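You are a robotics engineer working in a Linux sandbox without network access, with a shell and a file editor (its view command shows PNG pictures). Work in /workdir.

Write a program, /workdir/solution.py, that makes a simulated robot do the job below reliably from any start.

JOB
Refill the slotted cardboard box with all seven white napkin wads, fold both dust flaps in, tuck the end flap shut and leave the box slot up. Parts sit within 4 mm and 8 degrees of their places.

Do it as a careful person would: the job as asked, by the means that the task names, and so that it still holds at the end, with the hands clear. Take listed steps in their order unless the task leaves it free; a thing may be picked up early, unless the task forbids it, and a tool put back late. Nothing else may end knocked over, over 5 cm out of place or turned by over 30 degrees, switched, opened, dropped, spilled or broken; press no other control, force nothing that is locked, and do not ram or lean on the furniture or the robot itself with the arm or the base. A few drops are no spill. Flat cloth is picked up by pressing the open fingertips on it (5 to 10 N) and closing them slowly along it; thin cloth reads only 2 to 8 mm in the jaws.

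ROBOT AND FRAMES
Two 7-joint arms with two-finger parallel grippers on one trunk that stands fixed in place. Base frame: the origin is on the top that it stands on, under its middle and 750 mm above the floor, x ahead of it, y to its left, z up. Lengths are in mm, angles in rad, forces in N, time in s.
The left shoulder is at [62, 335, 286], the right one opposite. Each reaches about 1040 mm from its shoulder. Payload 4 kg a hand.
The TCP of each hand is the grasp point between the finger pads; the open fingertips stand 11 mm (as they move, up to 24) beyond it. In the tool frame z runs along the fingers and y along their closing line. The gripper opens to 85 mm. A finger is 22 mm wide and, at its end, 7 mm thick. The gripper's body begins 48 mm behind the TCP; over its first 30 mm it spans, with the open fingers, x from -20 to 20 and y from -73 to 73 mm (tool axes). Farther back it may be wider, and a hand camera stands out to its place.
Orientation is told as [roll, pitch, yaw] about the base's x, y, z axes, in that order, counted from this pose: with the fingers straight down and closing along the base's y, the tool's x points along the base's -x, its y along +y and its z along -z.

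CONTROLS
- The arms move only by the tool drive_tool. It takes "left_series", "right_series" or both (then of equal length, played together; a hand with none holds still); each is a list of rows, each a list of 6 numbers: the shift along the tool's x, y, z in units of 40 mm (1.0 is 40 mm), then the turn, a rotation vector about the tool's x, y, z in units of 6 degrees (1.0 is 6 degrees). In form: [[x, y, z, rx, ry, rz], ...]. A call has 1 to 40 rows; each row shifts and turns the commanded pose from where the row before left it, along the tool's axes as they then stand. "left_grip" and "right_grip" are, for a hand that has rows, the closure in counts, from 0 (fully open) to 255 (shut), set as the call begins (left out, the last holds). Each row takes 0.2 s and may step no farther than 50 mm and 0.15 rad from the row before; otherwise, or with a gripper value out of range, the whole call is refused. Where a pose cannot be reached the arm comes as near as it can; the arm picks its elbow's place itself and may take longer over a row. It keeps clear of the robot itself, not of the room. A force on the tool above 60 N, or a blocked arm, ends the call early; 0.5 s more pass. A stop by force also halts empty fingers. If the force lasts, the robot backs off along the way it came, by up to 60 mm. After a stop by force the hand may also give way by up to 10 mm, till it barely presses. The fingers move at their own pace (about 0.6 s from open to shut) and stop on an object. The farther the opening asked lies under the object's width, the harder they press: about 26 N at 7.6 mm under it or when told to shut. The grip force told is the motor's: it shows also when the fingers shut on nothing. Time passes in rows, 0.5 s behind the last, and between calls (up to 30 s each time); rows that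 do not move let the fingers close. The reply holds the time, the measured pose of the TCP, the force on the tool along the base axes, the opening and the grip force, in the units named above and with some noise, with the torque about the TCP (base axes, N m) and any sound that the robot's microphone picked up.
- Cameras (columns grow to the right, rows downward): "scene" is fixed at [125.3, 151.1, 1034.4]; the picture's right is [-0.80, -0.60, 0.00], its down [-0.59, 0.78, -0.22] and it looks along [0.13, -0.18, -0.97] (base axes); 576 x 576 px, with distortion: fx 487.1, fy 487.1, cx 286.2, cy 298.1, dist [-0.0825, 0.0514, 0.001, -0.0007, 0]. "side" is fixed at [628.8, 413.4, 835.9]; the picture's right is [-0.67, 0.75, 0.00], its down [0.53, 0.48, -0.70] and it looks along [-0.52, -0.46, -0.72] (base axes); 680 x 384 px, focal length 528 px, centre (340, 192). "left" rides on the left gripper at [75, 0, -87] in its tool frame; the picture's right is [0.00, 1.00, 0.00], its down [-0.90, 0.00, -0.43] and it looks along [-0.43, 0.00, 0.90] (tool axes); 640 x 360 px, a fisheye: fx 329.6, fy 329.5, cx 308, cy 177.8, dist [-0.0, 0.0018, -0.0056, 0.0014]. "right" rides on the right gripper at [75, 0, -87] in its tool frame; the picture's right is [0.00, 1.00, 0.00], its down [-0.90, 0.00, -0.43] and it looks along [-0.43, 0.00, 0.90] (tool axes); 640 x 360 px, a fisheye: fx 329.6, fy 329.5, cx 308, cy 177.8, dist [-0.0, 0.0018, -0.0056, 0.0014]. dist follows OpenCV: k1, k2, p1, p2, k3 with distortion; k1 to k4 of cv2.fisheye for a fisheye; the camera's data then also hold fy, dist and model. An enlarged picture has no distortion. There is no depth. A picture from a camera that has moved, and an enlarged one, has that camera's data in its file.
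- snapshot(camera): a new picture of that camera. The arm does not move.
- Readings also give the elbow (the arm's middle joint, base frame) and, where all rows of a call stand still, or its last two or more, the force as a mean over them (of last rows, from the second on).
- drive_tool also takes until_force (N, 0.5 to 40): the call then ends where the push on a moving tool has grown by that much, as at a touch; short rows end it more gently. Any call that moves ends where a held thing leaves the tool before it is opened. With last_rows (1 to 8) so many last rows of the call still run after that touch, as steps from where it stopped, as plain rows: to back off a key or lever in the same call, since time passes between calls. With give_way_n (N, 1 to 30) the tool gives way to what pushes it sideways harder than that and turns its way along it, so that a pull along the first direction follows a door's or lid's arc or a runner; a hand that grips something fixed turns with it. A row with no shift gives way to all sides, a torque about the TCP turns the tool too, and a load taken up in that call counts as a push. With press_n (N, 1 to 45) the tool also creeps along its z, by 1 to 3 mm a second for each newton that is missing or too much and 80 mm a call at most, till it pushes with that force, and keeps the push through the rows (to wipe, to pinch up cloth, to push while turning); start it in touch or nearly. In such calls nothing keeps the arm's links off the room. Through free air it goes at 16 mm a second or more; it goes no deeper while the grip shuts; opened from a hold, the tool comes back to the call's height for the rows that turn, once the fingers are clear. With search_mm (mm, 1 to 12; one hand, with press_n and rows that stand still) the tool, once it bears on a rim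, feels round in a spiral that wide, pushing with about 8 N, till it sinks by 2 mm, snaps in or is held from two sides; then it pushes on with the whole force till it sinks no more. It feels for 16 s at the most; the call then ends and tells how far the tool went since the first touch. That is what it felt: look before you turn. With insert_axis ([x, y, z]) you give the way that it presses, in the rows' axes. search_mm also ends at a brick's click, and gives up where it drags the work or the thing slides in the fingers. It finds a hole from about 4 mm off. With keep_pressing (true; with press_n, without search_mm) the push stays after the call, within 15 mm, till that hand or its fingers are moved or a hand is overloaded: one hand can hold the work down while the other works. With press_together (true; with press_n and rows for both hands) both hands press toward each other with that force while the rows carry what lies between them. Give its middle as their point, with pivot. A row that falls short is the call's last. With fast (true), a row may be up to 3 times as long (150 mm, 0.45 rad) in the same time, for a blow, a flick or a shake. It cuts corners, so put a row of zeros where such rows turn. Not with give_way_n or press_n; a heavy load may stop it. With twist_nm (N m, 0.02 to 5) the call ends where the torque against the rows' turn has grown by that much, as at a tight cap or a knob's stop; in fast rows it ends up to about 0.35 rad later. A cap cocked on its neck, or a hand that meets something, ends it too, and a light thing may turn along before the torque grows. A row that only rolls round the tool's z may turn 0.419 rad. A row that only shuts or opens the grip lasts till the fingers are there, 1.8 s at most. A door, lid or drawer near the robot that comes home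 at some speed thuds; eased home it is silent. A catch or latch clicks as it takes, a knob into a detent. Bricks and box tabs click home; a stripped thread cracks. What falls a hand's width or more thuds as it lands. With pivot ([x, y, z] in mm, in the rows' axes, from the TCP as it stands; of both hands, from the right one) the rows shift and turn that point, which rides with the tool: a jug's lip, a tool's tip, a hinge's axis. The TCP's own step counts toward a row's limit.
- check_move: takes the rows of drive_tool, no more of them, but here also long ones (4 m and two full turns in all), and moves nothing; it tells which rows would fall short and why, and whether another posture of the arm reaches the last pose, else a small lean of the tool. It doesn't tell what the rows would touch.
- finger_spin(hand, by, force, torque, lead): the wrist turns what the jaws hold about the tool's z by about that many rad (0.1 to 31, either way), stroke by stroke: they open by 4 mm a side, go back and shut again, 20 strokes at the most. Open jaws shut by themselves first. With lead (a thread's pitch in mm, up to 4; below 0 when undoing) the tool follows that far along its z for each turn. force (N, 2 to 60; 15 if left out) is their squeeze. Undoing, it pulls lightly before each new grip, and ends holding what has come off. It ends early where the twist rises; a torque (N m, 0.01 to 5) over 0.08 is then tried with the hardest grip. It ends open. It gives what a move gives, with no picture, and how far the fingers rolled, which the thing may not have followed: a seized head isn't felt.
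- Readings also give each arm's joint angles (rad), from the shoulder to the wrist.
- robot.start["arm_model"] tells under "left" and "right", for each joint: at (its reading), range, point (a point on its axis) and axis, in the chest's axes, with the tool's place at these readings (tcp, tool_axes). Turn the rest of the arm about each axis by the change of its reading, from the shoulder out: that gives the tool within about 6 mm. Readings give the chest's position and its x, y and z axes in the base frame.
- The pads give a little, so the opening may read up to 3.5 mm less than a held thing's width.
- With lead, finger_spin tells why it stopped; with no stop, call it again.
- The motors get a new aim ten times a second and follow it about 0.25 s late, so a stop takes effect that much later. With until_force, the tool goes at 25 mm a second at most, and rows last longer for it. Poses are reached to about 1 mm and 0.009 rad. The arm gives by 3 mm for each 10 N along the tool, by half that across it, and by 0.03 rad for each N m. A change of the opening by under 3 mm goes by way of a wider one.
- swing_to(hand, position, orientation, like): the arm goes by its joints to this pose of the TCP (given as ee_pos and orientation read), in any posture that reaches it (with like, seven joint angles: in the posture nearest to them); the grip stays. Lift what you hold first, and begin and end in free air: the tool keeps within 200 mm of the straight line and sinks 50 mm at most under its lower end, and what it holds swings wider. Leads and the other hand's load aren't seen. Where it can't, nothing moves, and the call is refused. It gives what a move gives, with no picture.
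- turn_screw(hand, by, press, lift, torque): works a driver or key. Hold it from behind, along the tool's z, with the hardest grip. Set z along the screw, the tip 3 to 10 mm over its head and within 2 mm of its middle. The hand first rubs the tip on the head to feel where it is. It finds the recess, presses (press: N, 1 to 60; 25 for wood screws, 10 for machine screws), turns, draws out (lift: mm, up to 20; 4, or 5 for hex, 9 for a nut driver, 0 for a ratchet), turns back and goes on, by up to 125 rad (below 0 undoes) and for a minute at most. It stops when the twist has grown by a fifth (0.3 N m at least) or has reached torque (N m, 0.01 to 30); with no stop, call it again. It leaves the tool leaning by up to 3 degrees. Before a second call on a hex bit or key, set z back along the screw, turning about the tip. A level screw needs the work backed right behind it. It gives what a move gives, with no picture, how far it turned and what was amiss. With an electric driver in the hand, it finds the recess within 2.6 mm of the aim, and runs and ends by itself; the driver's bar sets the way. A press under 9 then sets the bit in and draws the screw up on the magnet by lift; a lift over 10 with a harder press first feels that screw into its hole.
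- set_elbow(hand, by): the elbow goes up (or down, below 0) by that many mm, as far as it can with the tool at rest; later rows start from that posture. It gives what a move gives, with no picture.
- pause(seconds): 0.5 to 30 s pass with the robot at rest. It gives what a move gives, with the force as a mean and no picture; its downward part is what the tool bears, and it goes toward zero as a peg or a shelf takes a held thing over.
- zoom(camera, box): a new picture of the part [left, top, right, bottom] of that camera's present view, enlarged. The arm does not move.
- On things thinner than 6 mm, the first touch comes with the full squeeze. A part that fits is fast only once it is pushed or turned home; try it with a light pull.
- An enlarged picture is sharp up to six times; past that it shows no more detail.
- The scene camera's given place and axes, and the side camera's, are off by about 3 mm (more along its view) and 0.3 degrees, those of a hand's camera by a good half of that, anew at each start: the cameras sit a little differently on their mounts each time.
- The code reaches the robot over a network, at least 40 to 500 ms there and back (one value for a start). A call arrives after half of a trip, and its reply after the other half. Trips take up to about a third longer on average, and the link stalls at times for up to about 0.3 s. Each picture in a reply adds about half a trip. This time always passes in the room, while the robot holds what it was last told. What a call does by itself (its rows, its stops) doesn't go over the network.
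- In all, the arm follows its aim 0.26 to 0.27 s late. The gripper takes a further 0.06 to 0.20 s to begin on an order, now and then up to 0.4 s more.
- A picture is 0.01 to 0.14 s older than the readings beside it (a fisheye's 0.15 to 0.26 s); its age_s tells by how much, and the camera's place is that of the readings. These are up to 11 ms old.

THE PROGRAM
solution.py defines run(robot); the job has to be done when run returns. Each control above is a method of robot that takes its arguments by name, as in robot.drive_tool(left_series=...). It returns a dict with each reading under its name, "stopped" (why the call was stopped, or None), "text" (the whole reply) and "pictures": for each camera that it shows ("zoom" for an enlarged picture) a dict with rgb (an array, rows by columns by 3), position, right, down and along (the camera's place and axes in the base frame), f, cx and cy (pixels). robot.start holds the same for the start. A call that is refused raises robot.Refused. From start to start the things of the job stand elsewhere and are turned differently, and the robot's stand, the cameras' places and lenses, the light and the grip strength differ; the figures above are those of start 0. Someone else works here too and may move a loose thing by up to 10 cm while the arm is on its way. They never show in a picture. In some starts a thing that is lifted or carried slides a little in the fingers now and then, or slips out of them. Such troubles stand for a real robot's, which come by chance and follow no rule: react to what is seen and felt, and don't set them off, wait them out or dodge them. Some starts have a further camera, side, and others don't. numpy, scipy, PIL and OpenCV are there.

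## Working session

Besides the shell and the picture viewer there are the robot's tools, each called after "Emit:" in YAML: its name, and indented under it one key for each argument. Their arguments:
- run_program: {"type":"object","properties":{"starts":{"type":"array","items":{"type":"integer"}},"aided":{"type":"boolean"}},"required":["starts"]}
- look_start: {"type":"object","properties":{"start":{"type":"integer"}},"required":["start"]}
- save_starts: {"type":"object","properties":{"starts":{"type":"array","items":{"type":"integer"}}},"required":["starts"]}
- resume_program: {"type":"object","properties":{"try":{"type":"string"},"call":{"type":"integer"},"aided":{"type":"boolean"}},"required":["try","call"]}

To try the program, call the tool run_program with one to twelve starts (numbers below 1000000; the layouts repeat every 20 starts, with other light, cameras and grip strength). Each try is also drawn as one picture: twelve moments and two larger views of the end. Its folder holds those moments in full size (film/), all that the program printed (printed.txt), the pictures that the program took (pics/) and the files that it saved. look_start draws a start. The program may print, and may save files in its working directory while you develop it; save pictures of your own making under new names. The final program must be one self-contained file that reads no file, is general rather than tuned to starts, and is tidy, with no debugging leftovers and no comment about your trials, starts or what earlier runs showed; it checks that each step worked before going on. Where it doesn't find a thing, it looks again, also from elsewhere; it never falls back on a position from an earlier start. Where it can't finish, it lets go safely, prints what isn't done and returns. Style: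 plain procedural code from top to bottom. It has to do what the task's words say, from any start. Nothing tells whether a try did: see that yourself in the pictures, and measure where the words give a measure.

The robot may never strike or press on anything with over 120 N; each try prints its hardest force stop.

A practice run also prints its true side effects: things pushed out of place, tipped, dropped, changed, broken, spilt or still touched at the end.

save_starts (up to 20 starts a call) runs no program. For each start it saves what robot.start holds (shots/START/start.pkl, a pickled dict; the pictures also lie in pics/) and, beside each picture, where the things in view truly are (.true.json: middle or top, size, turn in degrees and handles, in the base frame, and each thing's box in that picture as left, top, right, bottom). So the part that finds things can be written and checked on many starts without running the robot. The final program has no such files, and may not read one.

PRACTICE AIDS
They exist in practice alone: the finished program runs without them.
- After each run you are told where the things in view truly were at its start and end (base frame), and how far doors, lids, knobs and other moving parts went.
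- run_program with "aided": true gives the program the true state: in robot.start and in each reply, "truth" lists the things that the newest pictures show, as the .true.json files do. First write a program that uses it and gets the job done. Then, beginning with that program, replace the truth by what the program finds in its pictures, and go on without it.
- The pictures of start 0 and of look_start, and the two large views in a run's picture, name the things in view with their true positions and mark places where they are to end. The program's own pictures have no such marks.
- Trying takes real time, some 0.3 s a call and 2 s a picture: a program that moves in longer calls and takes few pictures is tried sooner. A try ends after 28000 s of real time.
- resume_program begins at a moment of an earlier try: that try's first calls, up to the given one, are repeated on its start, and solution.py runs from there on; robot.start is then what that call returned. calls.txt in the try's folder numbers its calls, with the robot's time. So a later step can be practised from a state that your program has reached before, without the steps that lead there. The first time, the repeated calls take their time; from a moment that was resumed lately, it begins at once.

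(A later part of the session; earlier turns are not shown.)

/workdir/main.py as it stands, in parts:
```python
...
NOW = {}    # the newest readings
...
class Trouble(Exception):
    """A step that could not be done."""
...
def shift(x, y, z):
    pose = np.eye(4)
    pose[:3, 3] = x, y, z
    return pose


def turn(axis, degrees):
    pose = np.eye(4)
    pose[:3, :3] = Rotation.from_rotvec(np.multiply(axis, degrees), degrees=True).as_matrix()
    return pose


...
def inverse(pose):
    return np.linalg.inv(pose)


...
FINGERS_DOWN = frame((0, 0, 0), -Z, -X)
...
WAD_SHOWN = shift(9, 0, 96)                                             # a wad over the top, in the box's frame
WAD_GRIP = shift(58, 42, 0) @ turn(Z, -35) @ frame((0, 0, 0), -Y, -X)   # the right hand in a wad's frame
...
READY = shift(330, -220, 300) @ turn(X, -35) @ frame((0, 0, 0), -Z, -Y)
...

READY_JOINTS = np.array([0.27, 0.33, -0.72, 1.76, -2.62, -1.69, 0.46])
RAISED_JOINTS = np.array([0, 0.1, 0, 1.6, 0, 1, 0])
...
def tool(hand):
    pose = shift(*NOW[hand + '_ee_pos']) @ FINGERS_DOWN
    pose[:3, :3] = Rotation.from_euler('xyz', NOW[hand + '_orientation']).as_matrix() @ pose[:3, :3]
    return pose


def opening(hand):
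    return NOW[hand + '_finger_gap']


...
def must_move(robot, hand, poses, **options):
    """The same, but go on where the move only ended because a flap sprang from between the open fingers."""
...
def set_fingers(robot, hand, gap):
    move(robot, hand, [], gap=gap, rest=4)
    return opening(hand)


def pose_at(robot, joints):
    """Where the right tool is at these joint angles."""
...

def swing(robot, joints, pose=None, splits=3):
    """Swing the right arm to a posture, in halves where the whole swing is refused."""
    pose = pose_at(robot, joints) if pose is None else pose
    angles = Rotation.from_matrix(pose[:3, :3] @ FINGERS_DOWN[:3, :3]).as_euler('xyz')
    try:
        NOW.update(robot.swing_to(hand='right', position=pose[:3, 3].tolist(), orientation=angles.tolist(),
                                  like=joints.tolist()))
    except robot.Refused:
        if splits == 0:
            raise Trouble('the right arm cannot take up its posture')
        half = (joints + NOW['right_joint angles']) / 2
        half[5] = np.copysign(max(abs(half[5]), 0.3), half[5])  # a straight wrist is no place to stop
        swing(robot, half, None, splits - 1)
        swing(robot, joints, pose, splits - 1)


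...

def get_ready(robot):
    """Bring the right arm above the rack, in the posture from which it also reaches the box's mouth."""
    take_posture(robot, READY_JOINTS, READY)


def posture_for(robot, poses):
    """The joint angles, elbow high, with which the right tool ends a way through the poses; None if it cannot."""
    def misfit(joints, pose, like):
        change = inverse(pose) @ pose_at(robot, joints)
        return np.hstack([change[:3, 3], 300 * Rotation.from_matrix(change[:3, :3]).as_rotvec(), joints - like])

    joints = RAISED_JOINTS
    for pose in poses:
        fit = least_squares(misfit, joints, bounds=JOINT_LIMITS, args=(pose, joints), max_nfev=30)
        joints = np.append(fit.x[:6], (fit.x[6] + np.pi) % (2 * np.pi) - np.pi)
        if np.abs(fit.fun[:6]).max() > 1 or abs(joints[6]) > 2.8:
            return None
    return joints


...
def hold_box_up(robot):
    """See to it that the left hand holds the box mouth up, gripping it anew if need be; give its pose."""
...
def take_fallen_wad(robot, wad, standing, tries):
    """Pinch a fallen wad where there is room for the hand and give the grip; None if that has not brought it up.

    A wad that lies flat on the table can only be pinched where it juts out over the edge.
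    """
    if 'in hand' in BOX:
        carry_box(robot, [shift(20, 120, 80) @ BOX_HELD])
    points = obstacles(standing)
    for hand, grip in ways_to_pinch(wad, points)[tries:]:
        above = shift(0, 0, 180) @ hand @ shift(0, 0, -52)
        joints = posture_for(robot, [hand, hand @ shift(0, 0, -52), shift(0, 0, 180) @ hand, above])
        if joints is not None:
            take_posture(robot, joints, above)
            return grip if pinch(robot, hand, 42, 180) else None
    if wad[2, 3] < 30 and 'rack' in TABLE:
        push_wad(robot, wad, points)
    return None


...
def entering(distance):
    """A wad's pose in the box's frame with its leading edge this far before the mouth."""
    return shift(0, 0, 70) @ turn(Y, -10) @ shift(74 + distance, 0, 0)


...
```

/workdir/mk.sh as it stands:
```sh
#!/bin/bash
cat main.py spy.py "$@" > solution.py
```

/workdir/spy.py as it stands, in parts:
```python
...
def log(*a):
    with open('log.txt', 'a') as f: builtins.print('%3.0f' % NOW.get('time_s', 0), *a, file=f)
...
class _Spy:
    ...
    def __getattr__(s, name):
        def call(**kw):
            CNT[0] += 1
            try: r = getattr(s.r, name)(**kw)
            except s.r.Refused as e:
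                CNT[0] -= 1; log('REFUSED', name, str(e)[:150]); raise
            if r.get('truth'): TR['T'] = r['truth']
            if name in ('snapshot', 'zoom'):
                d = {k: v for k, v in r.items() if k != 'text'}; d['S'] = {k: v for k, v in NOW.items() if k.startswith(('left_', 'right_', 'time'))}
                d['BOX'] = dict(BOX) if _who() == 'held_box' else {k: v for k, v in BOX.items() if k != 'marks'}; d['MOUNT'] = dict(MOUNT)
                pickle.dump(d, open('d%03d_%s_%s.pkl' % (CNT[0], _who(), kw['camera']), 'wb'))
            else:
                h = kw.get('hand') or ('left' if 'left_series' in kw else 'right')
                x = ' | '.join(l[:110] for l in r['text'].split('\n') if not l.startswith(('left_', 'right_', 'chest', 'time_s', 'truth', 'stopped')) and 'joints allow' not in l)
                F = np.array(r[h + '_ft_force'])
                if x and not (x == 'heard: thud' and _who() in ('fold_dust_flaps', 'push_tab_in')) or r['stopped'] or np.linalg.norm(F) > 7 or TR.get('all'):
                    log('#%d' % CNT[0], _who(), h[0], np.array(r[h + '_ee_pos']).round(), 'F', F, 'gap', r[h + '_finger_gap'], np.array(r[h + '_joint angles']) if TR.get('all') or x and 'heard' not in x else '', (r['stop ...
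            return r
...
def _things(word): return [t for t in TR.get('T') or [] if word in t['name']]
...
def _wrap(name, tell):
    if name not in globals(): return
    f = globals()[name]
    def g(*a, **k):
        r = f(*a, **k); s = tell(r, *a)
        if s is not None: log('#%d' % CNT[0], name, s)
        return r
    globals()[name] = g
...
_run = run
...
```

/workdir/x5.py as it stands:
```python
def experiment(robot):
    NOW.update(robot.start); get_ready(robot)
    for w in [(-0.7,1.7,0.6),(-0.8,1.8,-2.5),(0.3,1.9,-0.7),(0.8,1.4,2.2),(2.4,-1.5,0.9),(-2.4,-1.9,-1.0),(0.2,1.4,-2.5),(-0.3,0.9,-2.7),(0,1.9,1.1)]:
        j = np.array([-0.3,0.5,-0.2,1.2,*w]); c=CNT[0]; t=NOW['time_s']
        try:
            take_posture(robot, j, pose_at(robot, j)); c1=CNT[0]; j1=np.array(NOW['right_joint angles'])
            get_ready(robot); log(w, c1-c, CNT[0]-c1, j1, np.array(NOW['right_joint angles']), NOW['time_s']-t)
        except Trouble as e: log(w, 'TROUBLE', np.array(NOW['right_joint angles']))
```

```bash
cd /workdir && cut -c1-200 runs/031_start2/log.txt
```

```text
 49 (-0.7, 1.7, 0.6) 3 3 [-0.3  0.5 -0.2  1.2 -0.7  1.7  0.6] [ 0.3  0.4 -0.7  1.7 -2.6 -1.7  0.5] 31.5
 52 #11 take_posture r [310. -81. 653.] F [ 0.  -0.9  0.3] gap 85.4 [ 0.1 -0.7 -0.7  2.1 -1.8 -0.4 -1.6] stopped (right hand): the arm was blocked (forearm on something outside); the commanded pose is
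 60 #12 take_posture r [ 328. -161.  722.] F [ 0.   0.  -0.5] gap 85.4 [ 0.1 -0.8 -0.5  2.1 -1.6 -0.4 -1.5] stopped (right hand): the arm was blocked (forearm on something outside); the commanded pose
 63 #13 take_posture r [ 691. -459.  619.] F [-0.1 -0.3 -0.3] gap 85.4 [-0.1  0.1 -0.1  1.6 -1.6 -0.4 -1.5]  hardest press of base, trunk or arm so far: 80 N | stops so far: 2
 66 #14 take_posture r [ 343. -483.  405.] F [-0.3  0.7 -0.1] gap 85.4 [-0.   0.1 -0.   1.6 -2.6 -1.7  0.5]  hardest press of base, trunk or arm so far: 80 N | stops so far: 2
 72 #15 take_posture r [ 329. -220.  300.] F [-0.4 -0.9  0.4] gap 85.4 [ 0.3  0.3 -0.7  1.7 -2.6 -1.7  0.5]  hardest press of base, trunk or arm so far: 80 N | stops so far: 2
 75 (-0.8, 1.8, -2.5) 3 3 [ 0.1 -0.8 -0.5  2.1 -1.6 -0.4 -1.5] [ 0.3  0.3 -0.7  1.7 -2.6 -1.7  0.5] 25.499999999999993
 75 #16 take_posture r [ 344. -485.  406.] F [-0.3  0.2  0.3] gap 85.4 [-0.   0.1 -0.   1.6 -2.6 -1.7  0.5]  hardest press of base, trunk or arm so far: 80 N | stops so far: 2
 77 REFUSED swing_to it found no way there; nothing moved
 77 #17 take_posture r [ 702. -247.  590.] F [-0.9  0.6  0.4] gap 85.4 [-0.   0.1 -0.   1.6 -1.2  0.3 -0.1]  hardest press of base, trunk or arm so far: 80 N | stops so far: 2
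 84 #18 take_posture r [ 278. -416.  400.] F [-1.   0.4 -0.4] gap 85.4 [ 0.1  0.1  0.1  1.6  0.3  1.9 -0.7]  hardest press of base, trunk or arm so far: 80 N | stops so far: 2
 89 #19 take_posture r [ 422. -467.  346.] F [ 0.4  0.3 -0.6] gap 85.4 [-0.3  0.5 -0.2  1.2  0.3  1.9 -0.7]  hardest press of base, trunk or arm so far: 80 N | stops so far: 2
 91 #20 take_posture r [ 278. -415.  399.] F [-0.4  0.   0.2] gap 85.4 [-0.   0.1 -0.   1.6  0.3  1.9 -0.7]  hardest press of base, trunk or arm so far: 80 N | stops so far: 2
 93 REFUSED swing_to it found no way there; nothing moved
 93 #21 take_posture r [ 702. -245.  591.] F [0.1 1.  0.1] gap 85.4 [-0.   0.1 -0.   1.6 -1.1  0.3 -0.1]  hardest press of base, trunk or arm so far: 80 N | stops so far: 2
 99 #22 take_posture r [ 343. -483.  405.] F [-0.4  0.3 -0.1] gap 85.4 [-0.   0.1 -0.   1.6 -2.6 -1.7  0.5]  hardest press of base, trunk or arm so far: 80 N | stops so far: 2
105 #23 take_posture r [ 330. -220.  300.] F [-0.2  0.6  0.7] gap 85.4 [ 0.3  0.3 -0.7  1.7 -2.6 -1.7  0.5]  hardest press of base, trunk or arm so far: 80 N | stops so far: 2
108 (0.3, 1.9, -0.7) 4 4 [-0.3  0.5 -0.2  1.2  0.3  1.9 -0.7] [ 0.3  0.3 -0.7  1.7 -2.6 -1.7  0.5] 33.30000000000001
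108 #24 take_posture r [ 345. -485.  406.] F [0.6 0.6 0.7] gap 85.4 [-0.   0.1 -0.   1.6 -2.6 -1.7  0.5]  hardest press of base, trunk or arm so far: 80 N | stops so far: 2
110 #25 take_posture r [ 438. -548.  446.] F [0.3 0.3 0.7] gap 85.4 [0.  0.1 0.1 1.6 0.8 1.4 2.2]  hardest press of base, trunk or arm so far: 80 N | stops so far: 2
122 #26 take_posture r [ 563. -622.  381.] F [-0.6  0.1 -0.3] gap 85.4 [-0.3  0.5 -0.2  1.2  0.8  1.4  2.2]  hardest press of base, trunk or arm so far: 80 N | stops so far: 2
124 #27 take_posture r [ 439. -546.  446.] F [-0.4 -0.2 -0.9] gap 85.4 [-0.   0.1 -0.   1.6  0.8  1.4  2.2]  hardest press of base, trunk or arm so far: 80 N | stops so far: 2
126 #28 take_posture r [ 343. -482.  405.] F [-0.2  0.2  0.7] gap 85.4 [-0.1  0.1 -0.1  1.6 -2.6 -1.7  0.4]  hardest press of base, trunk or arm so far: 80 N | stops so far: 2
139 #29 take_posture r [ 330. -220.  300.] F [ 0.1 -0.3  0.5] gap 85.4 [ 0.3  0.4 -0.7  1.7 -2.6 -1.7  0.5]  hardest press of base, trunk or arm so far: 80 N | stops so far: 2
141 (0.8, 1.4, 2.2) 3 3 [-0.3  0.5 -0.2  1.2  0.8  1.4  2.2] [ 0.3  0.4 -0.7  1.7 -2.6 -1.7  0.5] 33.5
141 #30 take_posture r [ 343. -486.  407.] F [-0.6  0.9  0.6] gap 85.4 [-0.   0.1 -0.   1.6 -2.6 -1.7  0.5]  hardest press of base, trunk or arm so far: 80 N | stops so far: 2
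144 #31 take_posture r [ 406. -121.  435.] F [0.1 0.  0.2] gap 85.4 [ 0.   0.1  0.   1.6  2.4 -1.5  0.9]  hardest press of base, trunk or arm so far: 80 N | stops so far: 2
162 #32 take_posture r [ 583. -194.  412.] F [ 0.1 -0.2 -0.3] gap 85.4 [-0.3  0.5 -0.2  1.2  2.4 -1.5  0.9]  hardest press of base, trunk or arm so far: 80 N | stops so far: 2
164 #33 take_posture r [ 406. -119.  437.] F [-0.1  0.4 -0.1] gap 85.4 [-0.   0.1 -0.   1.6  2.4 -1.5  0.9]  hardest press of base, trunk or arm so far: 80 N | stops so far: 2
167 #34 take_posture r [ 343. -483.  405.] F [-0.6  0.  -0.6] gap 85.4 [-0.1  0.1 -0.1  1.6 -2.6 -1.7  0.5]  hardest press of base, trunk or arm so far: 80 N | stops so far: 2
184 #35 take_posture r [ 330. -220.  300.] F [ 0.3  0.4 -0.5] gap 85.4 [ 0.3  0.4 -0.7  1.7 -2.6 -1.7  0.5]  hardest press of base, trunk or arm so far: 80 N | stops so far: 2
187 (2.4, -1.5, 0.9) 3 3 [-0.3  0.5 -0.2  1.2  2.4 -1.5  0.9] [ 0.3  0.4 -0.7  1.7 -2.6 -1.7  0.5] 45.5
187 #36 take_posture r [ 415. -585.  398.] F [-1.  -0.7 -0.4] gap 85.4 [-0.3  0.5 -0.2  1.2 -2.4 -1.9 -1. ]  hardest press of base, trunk or arm so far: 80 N | stops so far: 2
192 #37 take_posture r [ 330. -220.  300.] F [-0.2  0.3  0.1] gap 85.4 [ 0.3  0.3 -0.7  1.7 -2.6 -1.7  0.5]  hardest press of base, trunk or arm so far: 80 N | stops so far: 2
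197 (-2.4, -1.9, -1.0) 1 1 [-0.3  0.5 -0.2  1.2 -2.4 -1.9 -1. ] [ 0.3  0.3 -0.7  1.7 -2.6 -1.7  0.5] 10.099999999999994
197 #38 take_posture r [ 345. -486.  407.] F [-0.4 -0.2  0.8] gap 85.4 [-0.   0.1 -0.   1.6 -2.6 -1.7  0.5]  hardest press of base, trunk or arm so far: 80 N | stops so far: 2
200 #39 take_posture r [ 428. -390.  361.] F [ 0.1  1.4 -0.8] gap 85.4 [ 0.   0.1  0.   1.6  0.2  1.4 -2.5]  hardest press of base, trunk or arm so far: 80 N | stops so far: 2
217 #40 take_posture r [ 574. -457.  311.] F [-0.8  0.1 -0.9] gap 85.4 [-0.3  0.5 -0.2  1.2  0.2  1.4 -2.5]  hardest press of base, trunk or arm so far: 80 N | stops so far: 2
218 #41 take_posture r [ 428. -388.  361.] F [ 0.5 -0.4 -0.3] gap 85.4 [-0.   0.1 -0.   1.6  0.2  1.4 -2.5]  hardest press of base, trunk or arm so far: 80 N | stops so far: 2
220 #42 take_posture r [ 344. -482.  405.] F [-0.1 -0.5 -0.5] gap 85.4 [-0.   0.1 -0.   1.6 -2.6 -1.7  0.5]  hardest press of base, trunk or arm so far: 80 N | stops so far: 2
234 #43 take_posture r [ 330. -220.  300.] F [-0.4  0.7 -0.1] gap 85.4 [ 0.3  0.4 -0.7  1.7 -2.6 -1.7  0.5]  hardest press of base, trunk or arm so far: 80 N | stops so far: 2
237 (0.2, 1.4, -2.5) 3 3 [-0.3  0.5 -0.2  1.2  0.2  1.4 -2.5] [ 0.3  0.4 -0.7  1.7 -2.6 -1.7  0.5] 39.69999999999999
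237 #44 take_posture r [ 345. -486.  406.] F [ 0.6 -0.1  0.1] gap 85.4 [-0.   0.1 -0.   1.6 -2.6 -1.7  0.5]  hardest press of base, trunk or arm so far: 80 N | stops so far: 2
239 #45 take_posture r [ 576. -258.  410.] F [ 0.  -0.3 -0.4] gap 85.4 [ 0.1  0.1  0.1  1.6 -0.3  0.9 -2.7]  hardest press of base, trunk or arm so far: 80 N | stops so far: 2
251 #46 take_posture r [ 735. -349.  374.] F [-0.6  0.8  0.4] gap 85.4 [-0.3  0.5 -0.2  1.2 -0.3  0.9 -2.7]  hardest press of base, trunk or arm so far: 80 N | stops so far: 2
254 #47 take_posture r [ 575. -258.  410.] F [ 0.3 -0.2 -0.4] gap 85.4 [-0.   0.1 -0.   1.6 -0.3  0.9 -2.7]  hardest press of base, trunk or arm so far: 80 N | stops so far: 2
256 #48 take_posture r [ 343. -483.  405.] F [ 0.3 -0.1 -0.4] gap 85.4 [-0.   0.1 -0.   1.6 -2.6 -1.7  0.5]  hardest press of base, trunk or arm so far: 80 N | stops so far: 2
266 #49 take_posture r [ 330. -220.  300.] F [-0.5  0.9 -0.9] gap 85.4 [ 0.3  0.3 -0.7  1.7 -2.6 -1.7  0.5]  hardest press of base, trunk or arm so far: 80 N | stops so far: 2
268 (-0.3, 0.9, -2.7) 3 3 [-0.3  0.5 -0.2  1.2 -0.3  0.9 -2.7] [ 0.3  0.3 -0.7  1.7 -2.6 -1.7  0.5] 31.600000000000023
268 #50 take_posture r [ 344. -485.  406.] F [ 0.5 -0.6 -0.4] gap 85.4 [-0.   0.1 -0.   1.6 -2.6 -1.7  0.5]  hardest press of base, trunk or arm so far: 80 N | stops so far: 2
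271 REFUSED swing_to it found no way there; nothing moved
271 #51 take_posture r [ 703. -241.  604.] F [ 0.9 -0.8  0.4] gap 85.4 [-0.1  0.1 -0.1  1.6 -1.3  0.3  0.8]  hardest press of base, trunk or arm so far: 80 N | stops so far: 2
278 #52 take_posture r [ 276. -330.  386.] F [ 0.2  0.3 -0.2] gap 85.4 [-0.1  0.1 -0.1  1.6  0.   1.9  1.1]  hardest press of base, trunk or arm so far: 80 N | stops so far: 2
283 #53 take_posture r [ 431. -380.  341.] F [-0.1  0.5  0. ] gap 85.4 [-0.3  0.5 -0.2  1.2 -0.   1.9  1.1]  hardest press of base, trunk or arm so far: 80 N | stops so far: 2
285 #54 take_posture r [ 276. -328.  386.] F [-1.1 -0.2 -0.5] gap 85.4 [-0.   0.1 -0.   1.6 -0.   1.9  1.1]  hardest press of base, trunk or arm so far: 80 N | stops so far: 2
287 REFUSED swing_to it found no way there; nothing moved
287 #55 take_posture r [ 703. -242.  604.] F [ 1.6 -0.5 -0.9] gap 85.4 [-0.   0.1 -0.   1.6 -1.3  0.3  0.8]  hardest press of base, trunk or arm so far: 80 N | stops so far: 2
292 #56 take_posture r [ 342. -482.  404.] F [-0.5  0.2  0.2] gap 85.4 [-0.   0.1 -0.   1.6 -2.6 -1.7  0.5]  hardest press of base, trunk or arm so far: 80 N | stops so far: 2
299 #57 take_posture r [ 330. -220.  300.] F [ 0.7 -0.6 -0.2] gap 85.4 [ 0.3  0.4 -0.7  1.7 -2.6 -1.7  0.5]  hardest press of base, trunk or arm so far: 80 N | stops so far: 2
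302 (0, 1.9, 1.1) 4 4 [-0.3  0.5 -0.2  1.2 -0.   1.9  1.1] [ 0.3  0.4 -0.7  1.7 -2.6 -1.7  0.5] 33.39999999999998
302 END bo 61 fr 111 re 111 tu 45
```

```bash
cd /workdir && cat > ed.py <<'EOF'
class Ed:
    def __init__(s,f='main.py'): s.f=f; s.s=open(f).read()
    def rep(s,a,b):
        assert s.s.count(a)==1,(s.s.count(a),a); s.s=s.s.replace(a,b)
    def between(s,a,b,new):
        assert s.s.count(a)==1,(s.s.count(a),a)
        i=s.s.index(a); j=s.s.index(b,i); s.s=s.s[:i]+new+s.s[j:]
    def save(s): open(s.f,'w').write(s.s)
EOF
python3 - <<'EOF'
from ed import Ed
e=Ed()
e.between("def swing(","def posture_for",'''def swing(robot, joints):
    """Swing the right arm to a posture, in steps so short that it takes no detour."""
    now = np.array(NOW['right_joint angles'])
    for stop in np.linspace(now, joints, int(np.abs(joints - now).max() / 1.1) + 2)[1:]:
        stop[5] = np.copysign(max(abs(stop[5]), 0.3), stop[5])  # a straight wrist is no place to stop
        pose = pose_at(robot, stop)
        angles = Rotation.from_matrix(pose[:3, :3] @ FINGERS_DOWN[:3, :3]).as_euler('xyz')
        NOW.update(robot.swing_to(hand='right', position=pose[:3, 3].tolist(), orientation=angles.tolist(),
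                                  like=stop.tolist()))
        if NOW['stopped']:
            raise Trouble('the right arm could not take up its posture')


def take_posture(robot, joints):
    """The same, but a wrist that has far to turn does so high above the table."""
    now = np.array(NOW['right_joint angles'])
    if np.abs(now - joints)[4:].max() > 1.5:
        for wrist in (now[4:], joints[4:]):
            swing(robot, np.append(RAISED_JOINTS[:4], wrist))
    swing(robot, joints)


''')
e.s=e.s.replace("get_ready(robot)","take_posture(robot, READY_JOINTS)")
e.rep("take_posture(robot, joints, above)","take_posture(robot, joints)")
e.rep("""        above = shift(0, 0, 180) @ hand @ shift(0, 0, -52)
        joints = posture_for(robot, [hand, hand @ shift(0, 0, -52), shift(0, 0, 180) @ hand, above])
""","""        before, up = hand @ shift(0, 0, -52), shift(0, 0, 180)
        joints = posture_for(robot, [hand, before, up @ hand, up @ before])
""")
e.rep("READY_JOINTS = np.array([0.27, 0.33, -0.72, 1.76, -2.62, -1.69, 0.46])","READY_JOINTS = np.array([0.27, 0.33, -0.72, 1.76, -2.62, -1.69, 0.46])  # reaches the rack and the box's mouth")
e.save()
s=open('x5.py').read().replace("get_ready(robot)","take_posture(robot, READY_JOINTS)").replace("take_posture(robot, j, pose_at(robot, j))","take_posture(robot, j)").replace("except Trouble as e","except (Trouble, robot.Refused) as e").replace("take_posture(robot, READY_JOINTS)\n    for","take_posture(robot, READY_JOINTS); log(tool('right')-READY, NOW['right_joint angles'])\n    for")
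open('x5.py','w').write(s)
s=open('spy.py').read().replace("'joints allow' not in l)","'joints allow' not in l and not l.startswith('hardest'))")
open('spy.py','w').write(s)
EOF
./mk.sh x5.py; python3 -c "import solution"
```

```text
(no output)
```

Emit:
run_program:
  starts: [2]
  aided: true

```text
start 2: the program ran to its end; ended at 295 s after 97 calls; force stops 0; side effects: none; picture: runs/032_start2/film.png
truly, at the start (base frame, mm): slotted cardboard box middle [180.0, 80.0, 41.0], turned 88.0 degrees; white napkin wad middle [394.0, -223.0, 61.0], turned 86.0 degrees; white napkin wad middle [352.0, -220.0, 61.0], turned 86.0 degrees; white napkin wad middle [310.0, -217.0, 61.0], turned 86.0 degrees; white napkin wad middle [268.0, -214.0, 61.0], turned 86.0 degrees; white napkin wad middle [226.0, -211.0, 61.0], turned 86.0 degrees; white napkin wad middle [185.0, -208.0, 61.0], turned 86.0 degrees; white napkin wad middle [143.0, -205.0, 61.0], turned 86.0 degrees; front dust flap middle [243.0, -28.0, 39.0], turned to 111.0 degrees (shut 0.0, open 120.0); tuck tab middle [174.0, -78.0, 46.0], turned to 45.0 degrees (shut 0.0, open 80.0)
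truly, at the end (base frame, mm): slotted cardboard box middle [180.0, 80.0, 41.0], turned 88.0 degrees; white napkin wad middle [394.0, -223.0, 61.0], turned 86.0 degrees; white napkin wad middle [352.0, -220.0, 61.0], turned 86.0 degrees; white napkin wad middle [310.0, -217.0, 61.0], turned 86.0 degrees; white napkin wad middle [268.0, -214.0, 61.0], turned 86.0 degrees; white napkin wad middle [226.0, -211.0, 61.0], turned 86.0 degrees; white napkin wad middle [185.0, -208.0, 61.0], turned 86.0 degrees; white napkin wad middle [143.0, -205.0, 61.0], turned 86.0 degrees; wooden peg rack middle [268.0, -214.0, 28.0], turned 86.0 degrees; tuck tab middle [174.0, -78.0, 46.0], turned to 45.0 degrees (shut 0.0, open 80.0); front dust flap middle [243.0, -28.0, 39.0], turned to 111.0 degrees (shut 0.0, open 120.0); box end flap middle [176.0, -44.0, 20.0], turned to 61.4 degrees (shut 0.0, open 90.0); rear dust flap middle [109.0, -23.0, 39.0], turned to 111.1 degrees (shut 0.0, open 120.0)
truly, parts that move: front dust flap turns from 0 (shut) to 120 (open) degrees: 111 at the start, 111 to 111 on the way, 111 at the end; tuck tab turns from 0 (shut) to 80 (open) degrees: 45 at the start, 45 to 45 on the way, 45 at the end; box end flap turns from 0 (shut) to 90 (open) degrees: 61.4 at the start, 61.4 to 61.4 on the way, 61.4 at the end; rear dust flap turns from 0 (shut) to 120 (open) degrees: 111.1 at the start, 111.1 to 111.1 on the way, 111.1 at the end
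```

```bash
cd /workdir && cut -c1-200 runs/032_start2/log.txt
```

```text
 17 [[-0.   0.   0.  -7.2]
 [ 0.   0.  -0.  -6.5]
 [ 0.  -0.   0.   3.1]
 [ 0.   0.   0.   0. ]] [0.284, 0.328, -0.703, 1.761, -2.621, -1.689, 0.459]
 52 (-0.7, 1.7, 0.6) 6 6 [-0.3  0.5 -0.2  1.2 -0.7  1.7  0.6] [ 0.3  0.3 -0.7  1.8 -2.6 -1.7  0.5] 35.199999999999996
 89 (-0.8, 1.8, -2.5) 6 6 [-0.3  0.5 -0.2  1.2 -0.8  1.8 -2.5] [ 0.3  0.3 -0.7  1.8 -2.6 -1.7  0.5] 37.0
126 (0.3, 1.9, -0.7) 6 6 [-0.3  0.5 -0.2  1.2  0.3  1.9 -0.7] [ 0.3  0.3 -0.7  1.8 -2.6 -1.7  0.5] 36.400000000000006
161 (0.8, 1.4, 2.2) 6 6 [-0.3  0.5 -0.2  1.2  0.8  1.4  2.2] [ 0.3  0.3 -0.7  1.8 -2.6 -1.7  0.5] 35.7
175 REFUSED swing_to it found no way there; nothing moved
175 (2.4, -1.5, 0.9) TROUBLE [ 0.   0.1  0.   1.6  0.4 -1.6  0.7]
195 (-2.4, -1.9, -1.0) 5 2 [-0.3  0.5 -0.2  1.2 -2.4 -1.9 -1. ] [ 0.3  0.3 -0.7  1.8 -2.6 -1.7  0.5] 19.400000000000006
226 (0.2, 1.4, -2.5) 5 5 [-0.3  0.5 -0.2  1.2  0.2  1.4 -2.5] [ 0.3  0.3 -0.7  1.8 -2.6 -1.7  0.5] 31.700000000000017
259 (-0.3, 0.9, -2.7) 5 5 [-0.3  0.5 -0.2  1.2 -0.3  0.9 -2.7] [ 0.3  0.3 -0.7  1.8 -2.6 -1.7  0.5] 32.69999999999999
295 (0, 1.9, 1.1) 6 6 [-0.3  0.5 -0.2  1.2  0.   1.9  1.1] [ 0.3  0.3 -0.7  1.8 -2.6 -1.7  0.5] 36.30000000000001
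295 END bo 61 fr 111 re 111 tu 45
```

```bash
cd /workdir && python3 - <<'EOF'
from ed import Ed
e=Ed()
e.rep("JOINT_LIMITS = (-2.5, -0.5, -1.5, 0.2, -2.8, -1.95, -9), (2.5, 1.5, 1.5, 2.4, 2.8, 1.95, 9)","JOINT_LIMITS = (-2.5, -0.5, -1.5, 0.2, -2, 0.3, -9), (2.5, 1.5, 1.5, 2.4, 2, 1.95, 9)")
e.save()
EOF
cat > x4.py <<'EOF'
_pwi = put_wad_in; _n = [0]; DROPS = {}
def put_wad_in(robot, grip):
    k = _n[0]; _n[0] += 1
    if not np.allclose(grip, WAD_GRIP): log('GRIP', k, grip[:2, 3], '%.0f' % np.degrees(np.arctan2(-grip[0, 2], -grip[1, 2])))
    if k in DROPS:
        f = DROPS[k]; box = hold_box_up(robot)
        between = box @ entering(120) @ grip; between[:3, 3] = 290, -120, 380
        way = [shift(0, 0, -60) @ tool('right'), tool('right'), between, box @ shift(150, 0, 15) @ WAD_SHOWN @ grip]
        i = int(f); D = inverse(way[i]) @ way[i + 1]; r = Rotation.from_matrix(D[:3, :3]).as_rotvec(degrees=True)
        must_move(robot, 'right', way[1:i + 1] + [way[i] @ shift(*(f - i) * D[:3, 3]) @ turn(r, f - i)], step=20)
        set_fingers(robot, 'right', 20)
        log('DROPPED', k, '%.2f' % f)
        raise Trouble('dropped')
    _pwi(robot, grip)
def _loose(): return [(*np.round(t['centre']).astype(int).tolist(), round(t['yaw']), round(t['tilt'])) for t in _things('wad') if (abs(t['centre'][2] - 61) > 3 or abs(t['tilt'] - 90) > 6) and (t['centre'][1] < 230 or t['centre'][2] < 60)]
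_wrap('survey', lambda r, *a: 'standing %d fallen %s true %s' % (len(r[0]), [w[:3, 3].round().tolist() for w in r[1]], _loose()))
_wrap('pinch', lambda r, robot, g, gap, lift: None if r and gap < 30 else '%s at %s dir %s gap %s' % (r, g[:3, 3].round(), g[:3, 2], opening('right')))
_wrap('push_wad', lambda r, *a: 'done')
def experiment(robot):
    rng = np.random.default_rng(int(abs(robot.start['right_ee_pos'][0] * 10 + robot.start['left_ft_force'][0] * 1000)) + SEED)
    for k in rng.choice(8, 2, replace=False): DROPS[k] = rng.uniform(0.5, 2.7)
    _run(robot)
SEED = 0
EOF
./mk.sh x4.py; python3 -c "import solution"
```

```text
(no output)
```

Emit:
run_program:
  starts: [0,1,3,4]
  aided: true

```text
start 0: the program ran to its end; ended at 157 s after 88 calls; force stops 0; side effects: wad is still touched; picture: runs/033_start0/film.png
truly, at the start (base frame, mm): slotted cardboard box middle [180.0, 81.0, 41.0], turned 88.0 degrees; white napkin wad middle [388.0, -145.0, 61.0], turned 92.0 degrees; white napkin wad middle [346.0, -147.0, 61.0], turned 92.0 degrees; white napkin wad middle [304.0, -148.0, 61.0], turned 92.0 degrees; white napkin wad middle [262.0, -149.0, 61.0], turned 92.0 degrees; white napkin wad middle [220.0, -156.0, 61.0], turned 91.0 degrees; white napkin wad middle [178.0, -153.0, 61.0], turned 92.0 degrees; white napkin wad middle [136.0, -152.0, 61.0], turned 92.0 degrees; wooden peg rack middle [262.0, -149.0, 28.0], turned 92.0 degrees; front dust flap middle [244.0, -27.0, 39.0], turned to 111.6 degrees (shut 0.0, open 120.0); tuck tab middle [175.0, -77.0, 47.0], turned to 41.9 degrees (shut 0.0, open 80.0)
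truly, at the end (base frame, mm): slotted cardboard box middle [181.0, 83.0, 41.0], turned 88.0 degrees; white napkin wad middle [391.0, -177.0, 323.0], turned 100.0 degrees; white napkin wad middle [314.0, -147.0, 61.0], turned 86.0 degrees; white napkin wad middle [272.0, -144.0, 61.0], turned 86.0 degrees; white napkin wad middle [229.0, -153.0, 61.0], turned 87.0 degrees; white napkin wad middle [187.0, -152.0, 61.0], turned 87.0 degrees; white napkin wad middle [145.0, -151.0, 61.0], turned 87.0 degrees; white napkin wad middle [104.0, -133.0, 61.0], turned 87.0 degrees; rear dust flap middle [109.0, -19.0, 39.0], turned to 111.0 degrees (shut 0.0, open 120.0); front dust flap middle [244.0, -25.0, 39.0], turned to 111.0 degrees (shut 0.0, open 120.0); box end flap middle [176.0, -41.0, 20.0], turned to 61.6 degrees (shut 0.0, open 90.0); tuck tab middle [175.0, -75.0, 46.0], turned to 42.9 degrees (shut 0.0, open 80.0); artificial rose bunch middle [-157.0, 195.0, 129.0], turned 90.0 degrees; wooden peg rack middle [229.0, -142.0, 28.0], turned 86.0 degrees; flower pot middle [-178.0, 172.0, 40.0], turned 102.0 degrees
truly, parts that move: front dust flap turns from 0 (shut) to 120 (open) degrees: 111.6 at the start, 109.1 to 111.7 on the way, 111 at the end; tuck tab turns from 0 (shut) to 80 (open) degrees: 41.9 at the start, 37.6 to 44.8 on the way, 42.9 at the end; rear dust flap turns from 0 (shut) to 120 (open) degrees: 111.7 at the start, 109.1 to 111.7 on the way, 111 at the end; box end flap turns from 0 (shut) to 90 (open) degrees: 60.5 at the start, 60.5 to 63.3 on the way, 61.6 at the end
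Stopped: it found no way there; nothing moved. Not done: filling the box, folding the dust flaps, tucking the end flap, leaving the box slot up.
While letting go: the right arm did not get where it was sent.

start 1: the program ran to its end; ended at 522 s after 248 calls; force stops 0; side effects: wad is still touched; picture: runs/033_start1/film.png
truly, at the start (base frame, mm): slotted cardboard box middle [180.0, 80.0, 41.0], turned 88.0 degrees; white napkin wad middle [402.0, -305.0, 61.0], turned 77.0 degrees; white napkin wad middle [361.0, -296.0, 61.0], turned 77.0 degrees; white napkin wad middle [320.0, -286.0, 61.0], turned 77.0 degrees; white napkin wad middle [279.0, -277.0, 61.0], turned 77.0 degrees; white napkin wad middle [238.0, -267.0, 61.0], turned 77.0 degrees; white napkin wad middle [197.0, -257.0, 61.0], turned 77.0 degrees; white napkin wad middle [156.0, -248.0, 61.0], turned 77.0 degrees; front dust flap middle [243.0, -28.0, 39.0], turned to 111.0 degrees (shut 0.0, open 120.0); wooden peg rack middle [279.0, -277.0, 28.0], turned 77.0 degrees; tuck tab middle [174.0, -79.0, 46.0], turned to 45.0 degrees (shut 0.0, open 80.0)
truly, at the end (base frame, mm): slotted cardboard box middle [181.0, 80.0, 41.0], turned 88.0 degrees; white napkin wad middle [188.0, 92.0, 6.0], turned -92.0 degrees; white napkin wad middle [480.0, -132.0, 434.0], turned -2.0 degrees; white napkin wad middle [189.0, 92.0, 15.0], turned -92.0 degrees; white napkin wad middle [188.0, 92.0, 23.0], turned -92.0 degrees; white napkin wad middle [187.0, 92.0, 32.0], turned -92.0 degrees; white napkin wad middle [188.0, 92.0, 40.0], turned -92.0 degrees; white napkin wad middle [189.0, 92.0, 48.0], turned -92.0 degrees; rear dust flap middle [112.0, -24.0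, 39.0], turned to 104.2 degrees (shut 0.0, open 120.0); front dust flap middle [242.0, -29.0, 39.0], turned to 104.2 degrees (shut 0.0, open 120.0); box end flap middle [176.0, -47.0, 16.0], turned to 67.7 degrees (shut 0.0, open 90.0); tuck tab middle [175.0, -83.0, 38.0], turned to 44.9 degrees (shut 0.0, open 80.0); artificial rose bunch middle [-156.0, 195.0, 129.0], turned 90.0 degrees; flower pot middle [-178.0, 172.0, 40.0], turned 102.0 degrees
truly, parts that move: front dust flap turns from 0 (shut) to 120 (open) degrees: 111 at the start, 104.2 to 111 on the way, 104.2 at the end; tuck tab turns from 0 (shut) to 80 (open) degrees: 45 at the start, 44.9 to 45 on the way, 44.9 at the end; rear dust flap turns from 0 (shut) to 120 (open) degrees: 111.1 at the start, 104.2 to 111.1 on the way, 104.2 at the end; box end flap turns from 0 (shut) to 90 (open) degrees: 61.4 at the start, 61.4 to 67.7 on the way, 67.7 at the end
Stopped: it found no way there; nothing moved. Not done: filling the box, folding the dust flaps, tucking the end flap, leaving the box slot up.
While letting go: the right arm did not get where it was sent.

start 3: the program ran to its end; ended at 633 s after 369 calls; force stops 0; side effects: wad is still touched; picture: runs/033_start3/film.png
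truly, at the start (base frame, mm): slotted cardboard box middle [230.0, 80.0, 41.0], turned 88.0 degrees; white napkin wad middle [455.0, -184.0, 61.0], turned 87.0 degrees; white napkin wad middle [413.0, -181.0, 61.0], turned 87.0 degrees; white napkin wad middle [371.0, -179.0, 61.0], turned 87.0 degrees; white napkin wad middle [329.0, -177.0, 61.0], turned 87.0 degrees; white napkin wad middle [287.0, -175.0, 61.0], turned 87.0 degrees; white napkin wad middle [245.0, -173.0, 61.0], turned 87.0 degrees; white napkin wad middle [204.0, -170.0, 61.0], turned 87.0 degrees; front dust flap middle [293.0, -28.0, 39.0], turned to 111.0 degrees (shut 0.0, open 120.0); wooden peg rack middle [329.0, -177.0, 28.0], turned 87.0 degrees; tuck tab middle [224.0, -79.0, 46.0], turned to 45.0 degrees (shut 0.0, open 80.0); box end flap middle [225.0, -44.0, 20.0], turned to 61.4 degrees (shut 0.0, open 90.0); rear dust flap middle [159.0, -23.0, 39.0], turned to 111.1 degrees (shut 0.0, open 120.0)
truly, at the end (base frame, mm): slotted cardboard box middle [233.0, 82.0, 41.0], turned 88.0 degrees; white napkin wad middle [448.0, -123.0, 413.0], turned -176.0 degrees; white napkin wad middle [242.0, 95.0, 6.0], turned -92.0 degrees; white napkin wad middle [242.0, 95.0, 15.0], turned -92.0 degrees; white napkin wad middle [241.0, 95.0, 23.0], turned -92.0 degrees; white napkin wad middle [242.0, 95.0, 32.0], turned -92.0 degrees; white napkin wad middle [240.0, 95.0, 40.0], turned -92.0 degrees; white napkin wad middle [240.0, 95.0, 48.0], turned -92.0 degrees; rear dust flap middle [164.0, -22.0, 39.0], turned to 103.5 degrees (shut 0.0, open 120.0); front dust flap middle [294.0, -26.0, 39.0], turned to 103.5 degrees (shut 0.0, open 120.0); box end flap middle [229.0, -44.0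, 16.0], turned to 68.4 degrees (shut 0.0, open 90.0); tuck tab middle [228.0, -82.0, 37.0], turned to 44.9 degrees (shut 0.0, open 80.0); artificial rose bunch middle [-106.0, 195.0, 129.0], turned 90.0 degrees; wooden peg rack middle [333.0, -177.0, 28.0], turned 88.0 degrees; flower pot middle [-128.0, 172.0, 40.0], turned 102.0 degrees
truly, parts that move: front dust flap turns from 0 (shut) to 120 (open) degrees: 111 at the start, 103.5 to 111 on the way, 103.5 at the end; tuck tab turns from 0 (shut) to 80 (open) degrees: 45 at the start, 44.9 to 45 on the way, 44.9 at the end; box end flap turns from 0 (shut) to 90 (open) degrees: 61.4 at the start, 61.4 to 68.4 on the way, 68.4 at the end; rear dust flap turns from 0 (shut) to 120 (open) degrees: 111.1 at the start, 103.5 to 111.1 on the way, 103.5 at the end
Stopped: it found no way there; nothing moved. Not done: filling the box, folding the dust flaps, tucking the end flap, leaving the box slot up.
While letting go: the right arm did not get where it was sent.

start 4: the program ran to its end; ended at 800 s after 409 calls; force stops 0; side effects: none; picture: runs/033_start4/film.png
truly, at the start (base frame, mm): slotted cardboard box middle [180.0, 80.0, 41.0], turned 88.0 degrees; white napkin wad middle [399.0, -204.0, 61.0], turned 89.0 degrees; white napkin wad middle [357.0, -203.0, 61.0], turned 89.0 degrees; white napkin wad middle [315.0, -203.0, 61.0], turned 89.0 degrees; white napkin wad middle [273.0, -202.0, 61.0], turned 89.0 degrees; white napkin wad middle [231.0, -201.0, 61.0], turned 89.0 degrees; white napkin wad middle [189.0, -201.0, 61.0], turned 89.0 degrees; white napkin wad middle [147.0, -200.0, 61.0], turned 89.0 degrees; front dust flap middle [243.0, -28.0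, 39.0], turned to 111.0 degrees (shut 0.0, open 120.0); wooden peg rack middle [273.0, -202.0, 28.0], turned 89.0 degrees; tuck tab middle [174.0, -78.0, 46.0], turned to 45.0 degrees (shut 0.0, open 80.0)
truly, at the end (base frame, mm): slotted cardboard box middle [180.0, 83.0, 41.0], turned 88.0 degrees; white napkin wad middle [186.0, 96.0, 6.0], turned -92.0 degrees; white napkin wad middle [411.0, 110.0, 4.0], turned 153.0 degrees; white napkin wad middle [180.0, 96.0, 15.0], turned -92.0 degrees; white napkin wad middle [469.0, 128.0, 13.0], turned 73.0 degrees; white napkin wad middle [188.0, 96.0, 23.0], turned -92.0 degrees; white napkin wad middle [184.0, 96.0, 32.0], turned -92.0 degrees; white napkin wad middle [185.0, 96.0, 40.0], turned -92.0 degrees; front dust flap middle [241.0, -25.0, 39.0], turned to 102.6 degrees (shut 0.0, open 120.0); rear dust flap middle [111.0, -21.0, 39.0], turned to 102.6 degrees (shut 0.0, open 120.0); box end flap middle [175.0, -43.0, 15.0], turned to 69.2 degrees (shut 0.0, open 90.0); tuck tab middle [174.0, -81.0, 36.0], turned to 44.9 degrees (shut 0.0, open 80.0); artificial rose bunch middle [-157.0, 195.0, 129.0], turned 90.0 degrees; wooden peg rack middle [271.0, -202.0, 28.0], turned 90.0 degrees; flower pot middle [-178.0, 172.0, 40.0], turned 102.0 degrees
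truly, parts that move: front dust flap turns from 0 (shut) to 120 (open) degrees: 111 at the start, 102.6 to 111 on the way, 102.6 at the end; tuck tab turns from 0 (shut) to 80 (open) degrees: 45 at the start, 44.9 to 45 on the way, 44.9 at the end; rear dust flap turns from 0 (shut) to 120 (open) degrees: 111.1 at the start, 102.6 to 111.1 on the way, 102.6 at the end; box end flap turns from 0 (shut) to 90 (open) degrees: 61.4 at the start, 61.4 to 69.2 on the way, 69.2 at the end
Stopped: no further wad could be taken. Not done: filling the box, folding the dust flaps, tucking the end flap, leaving the box slot up.
```

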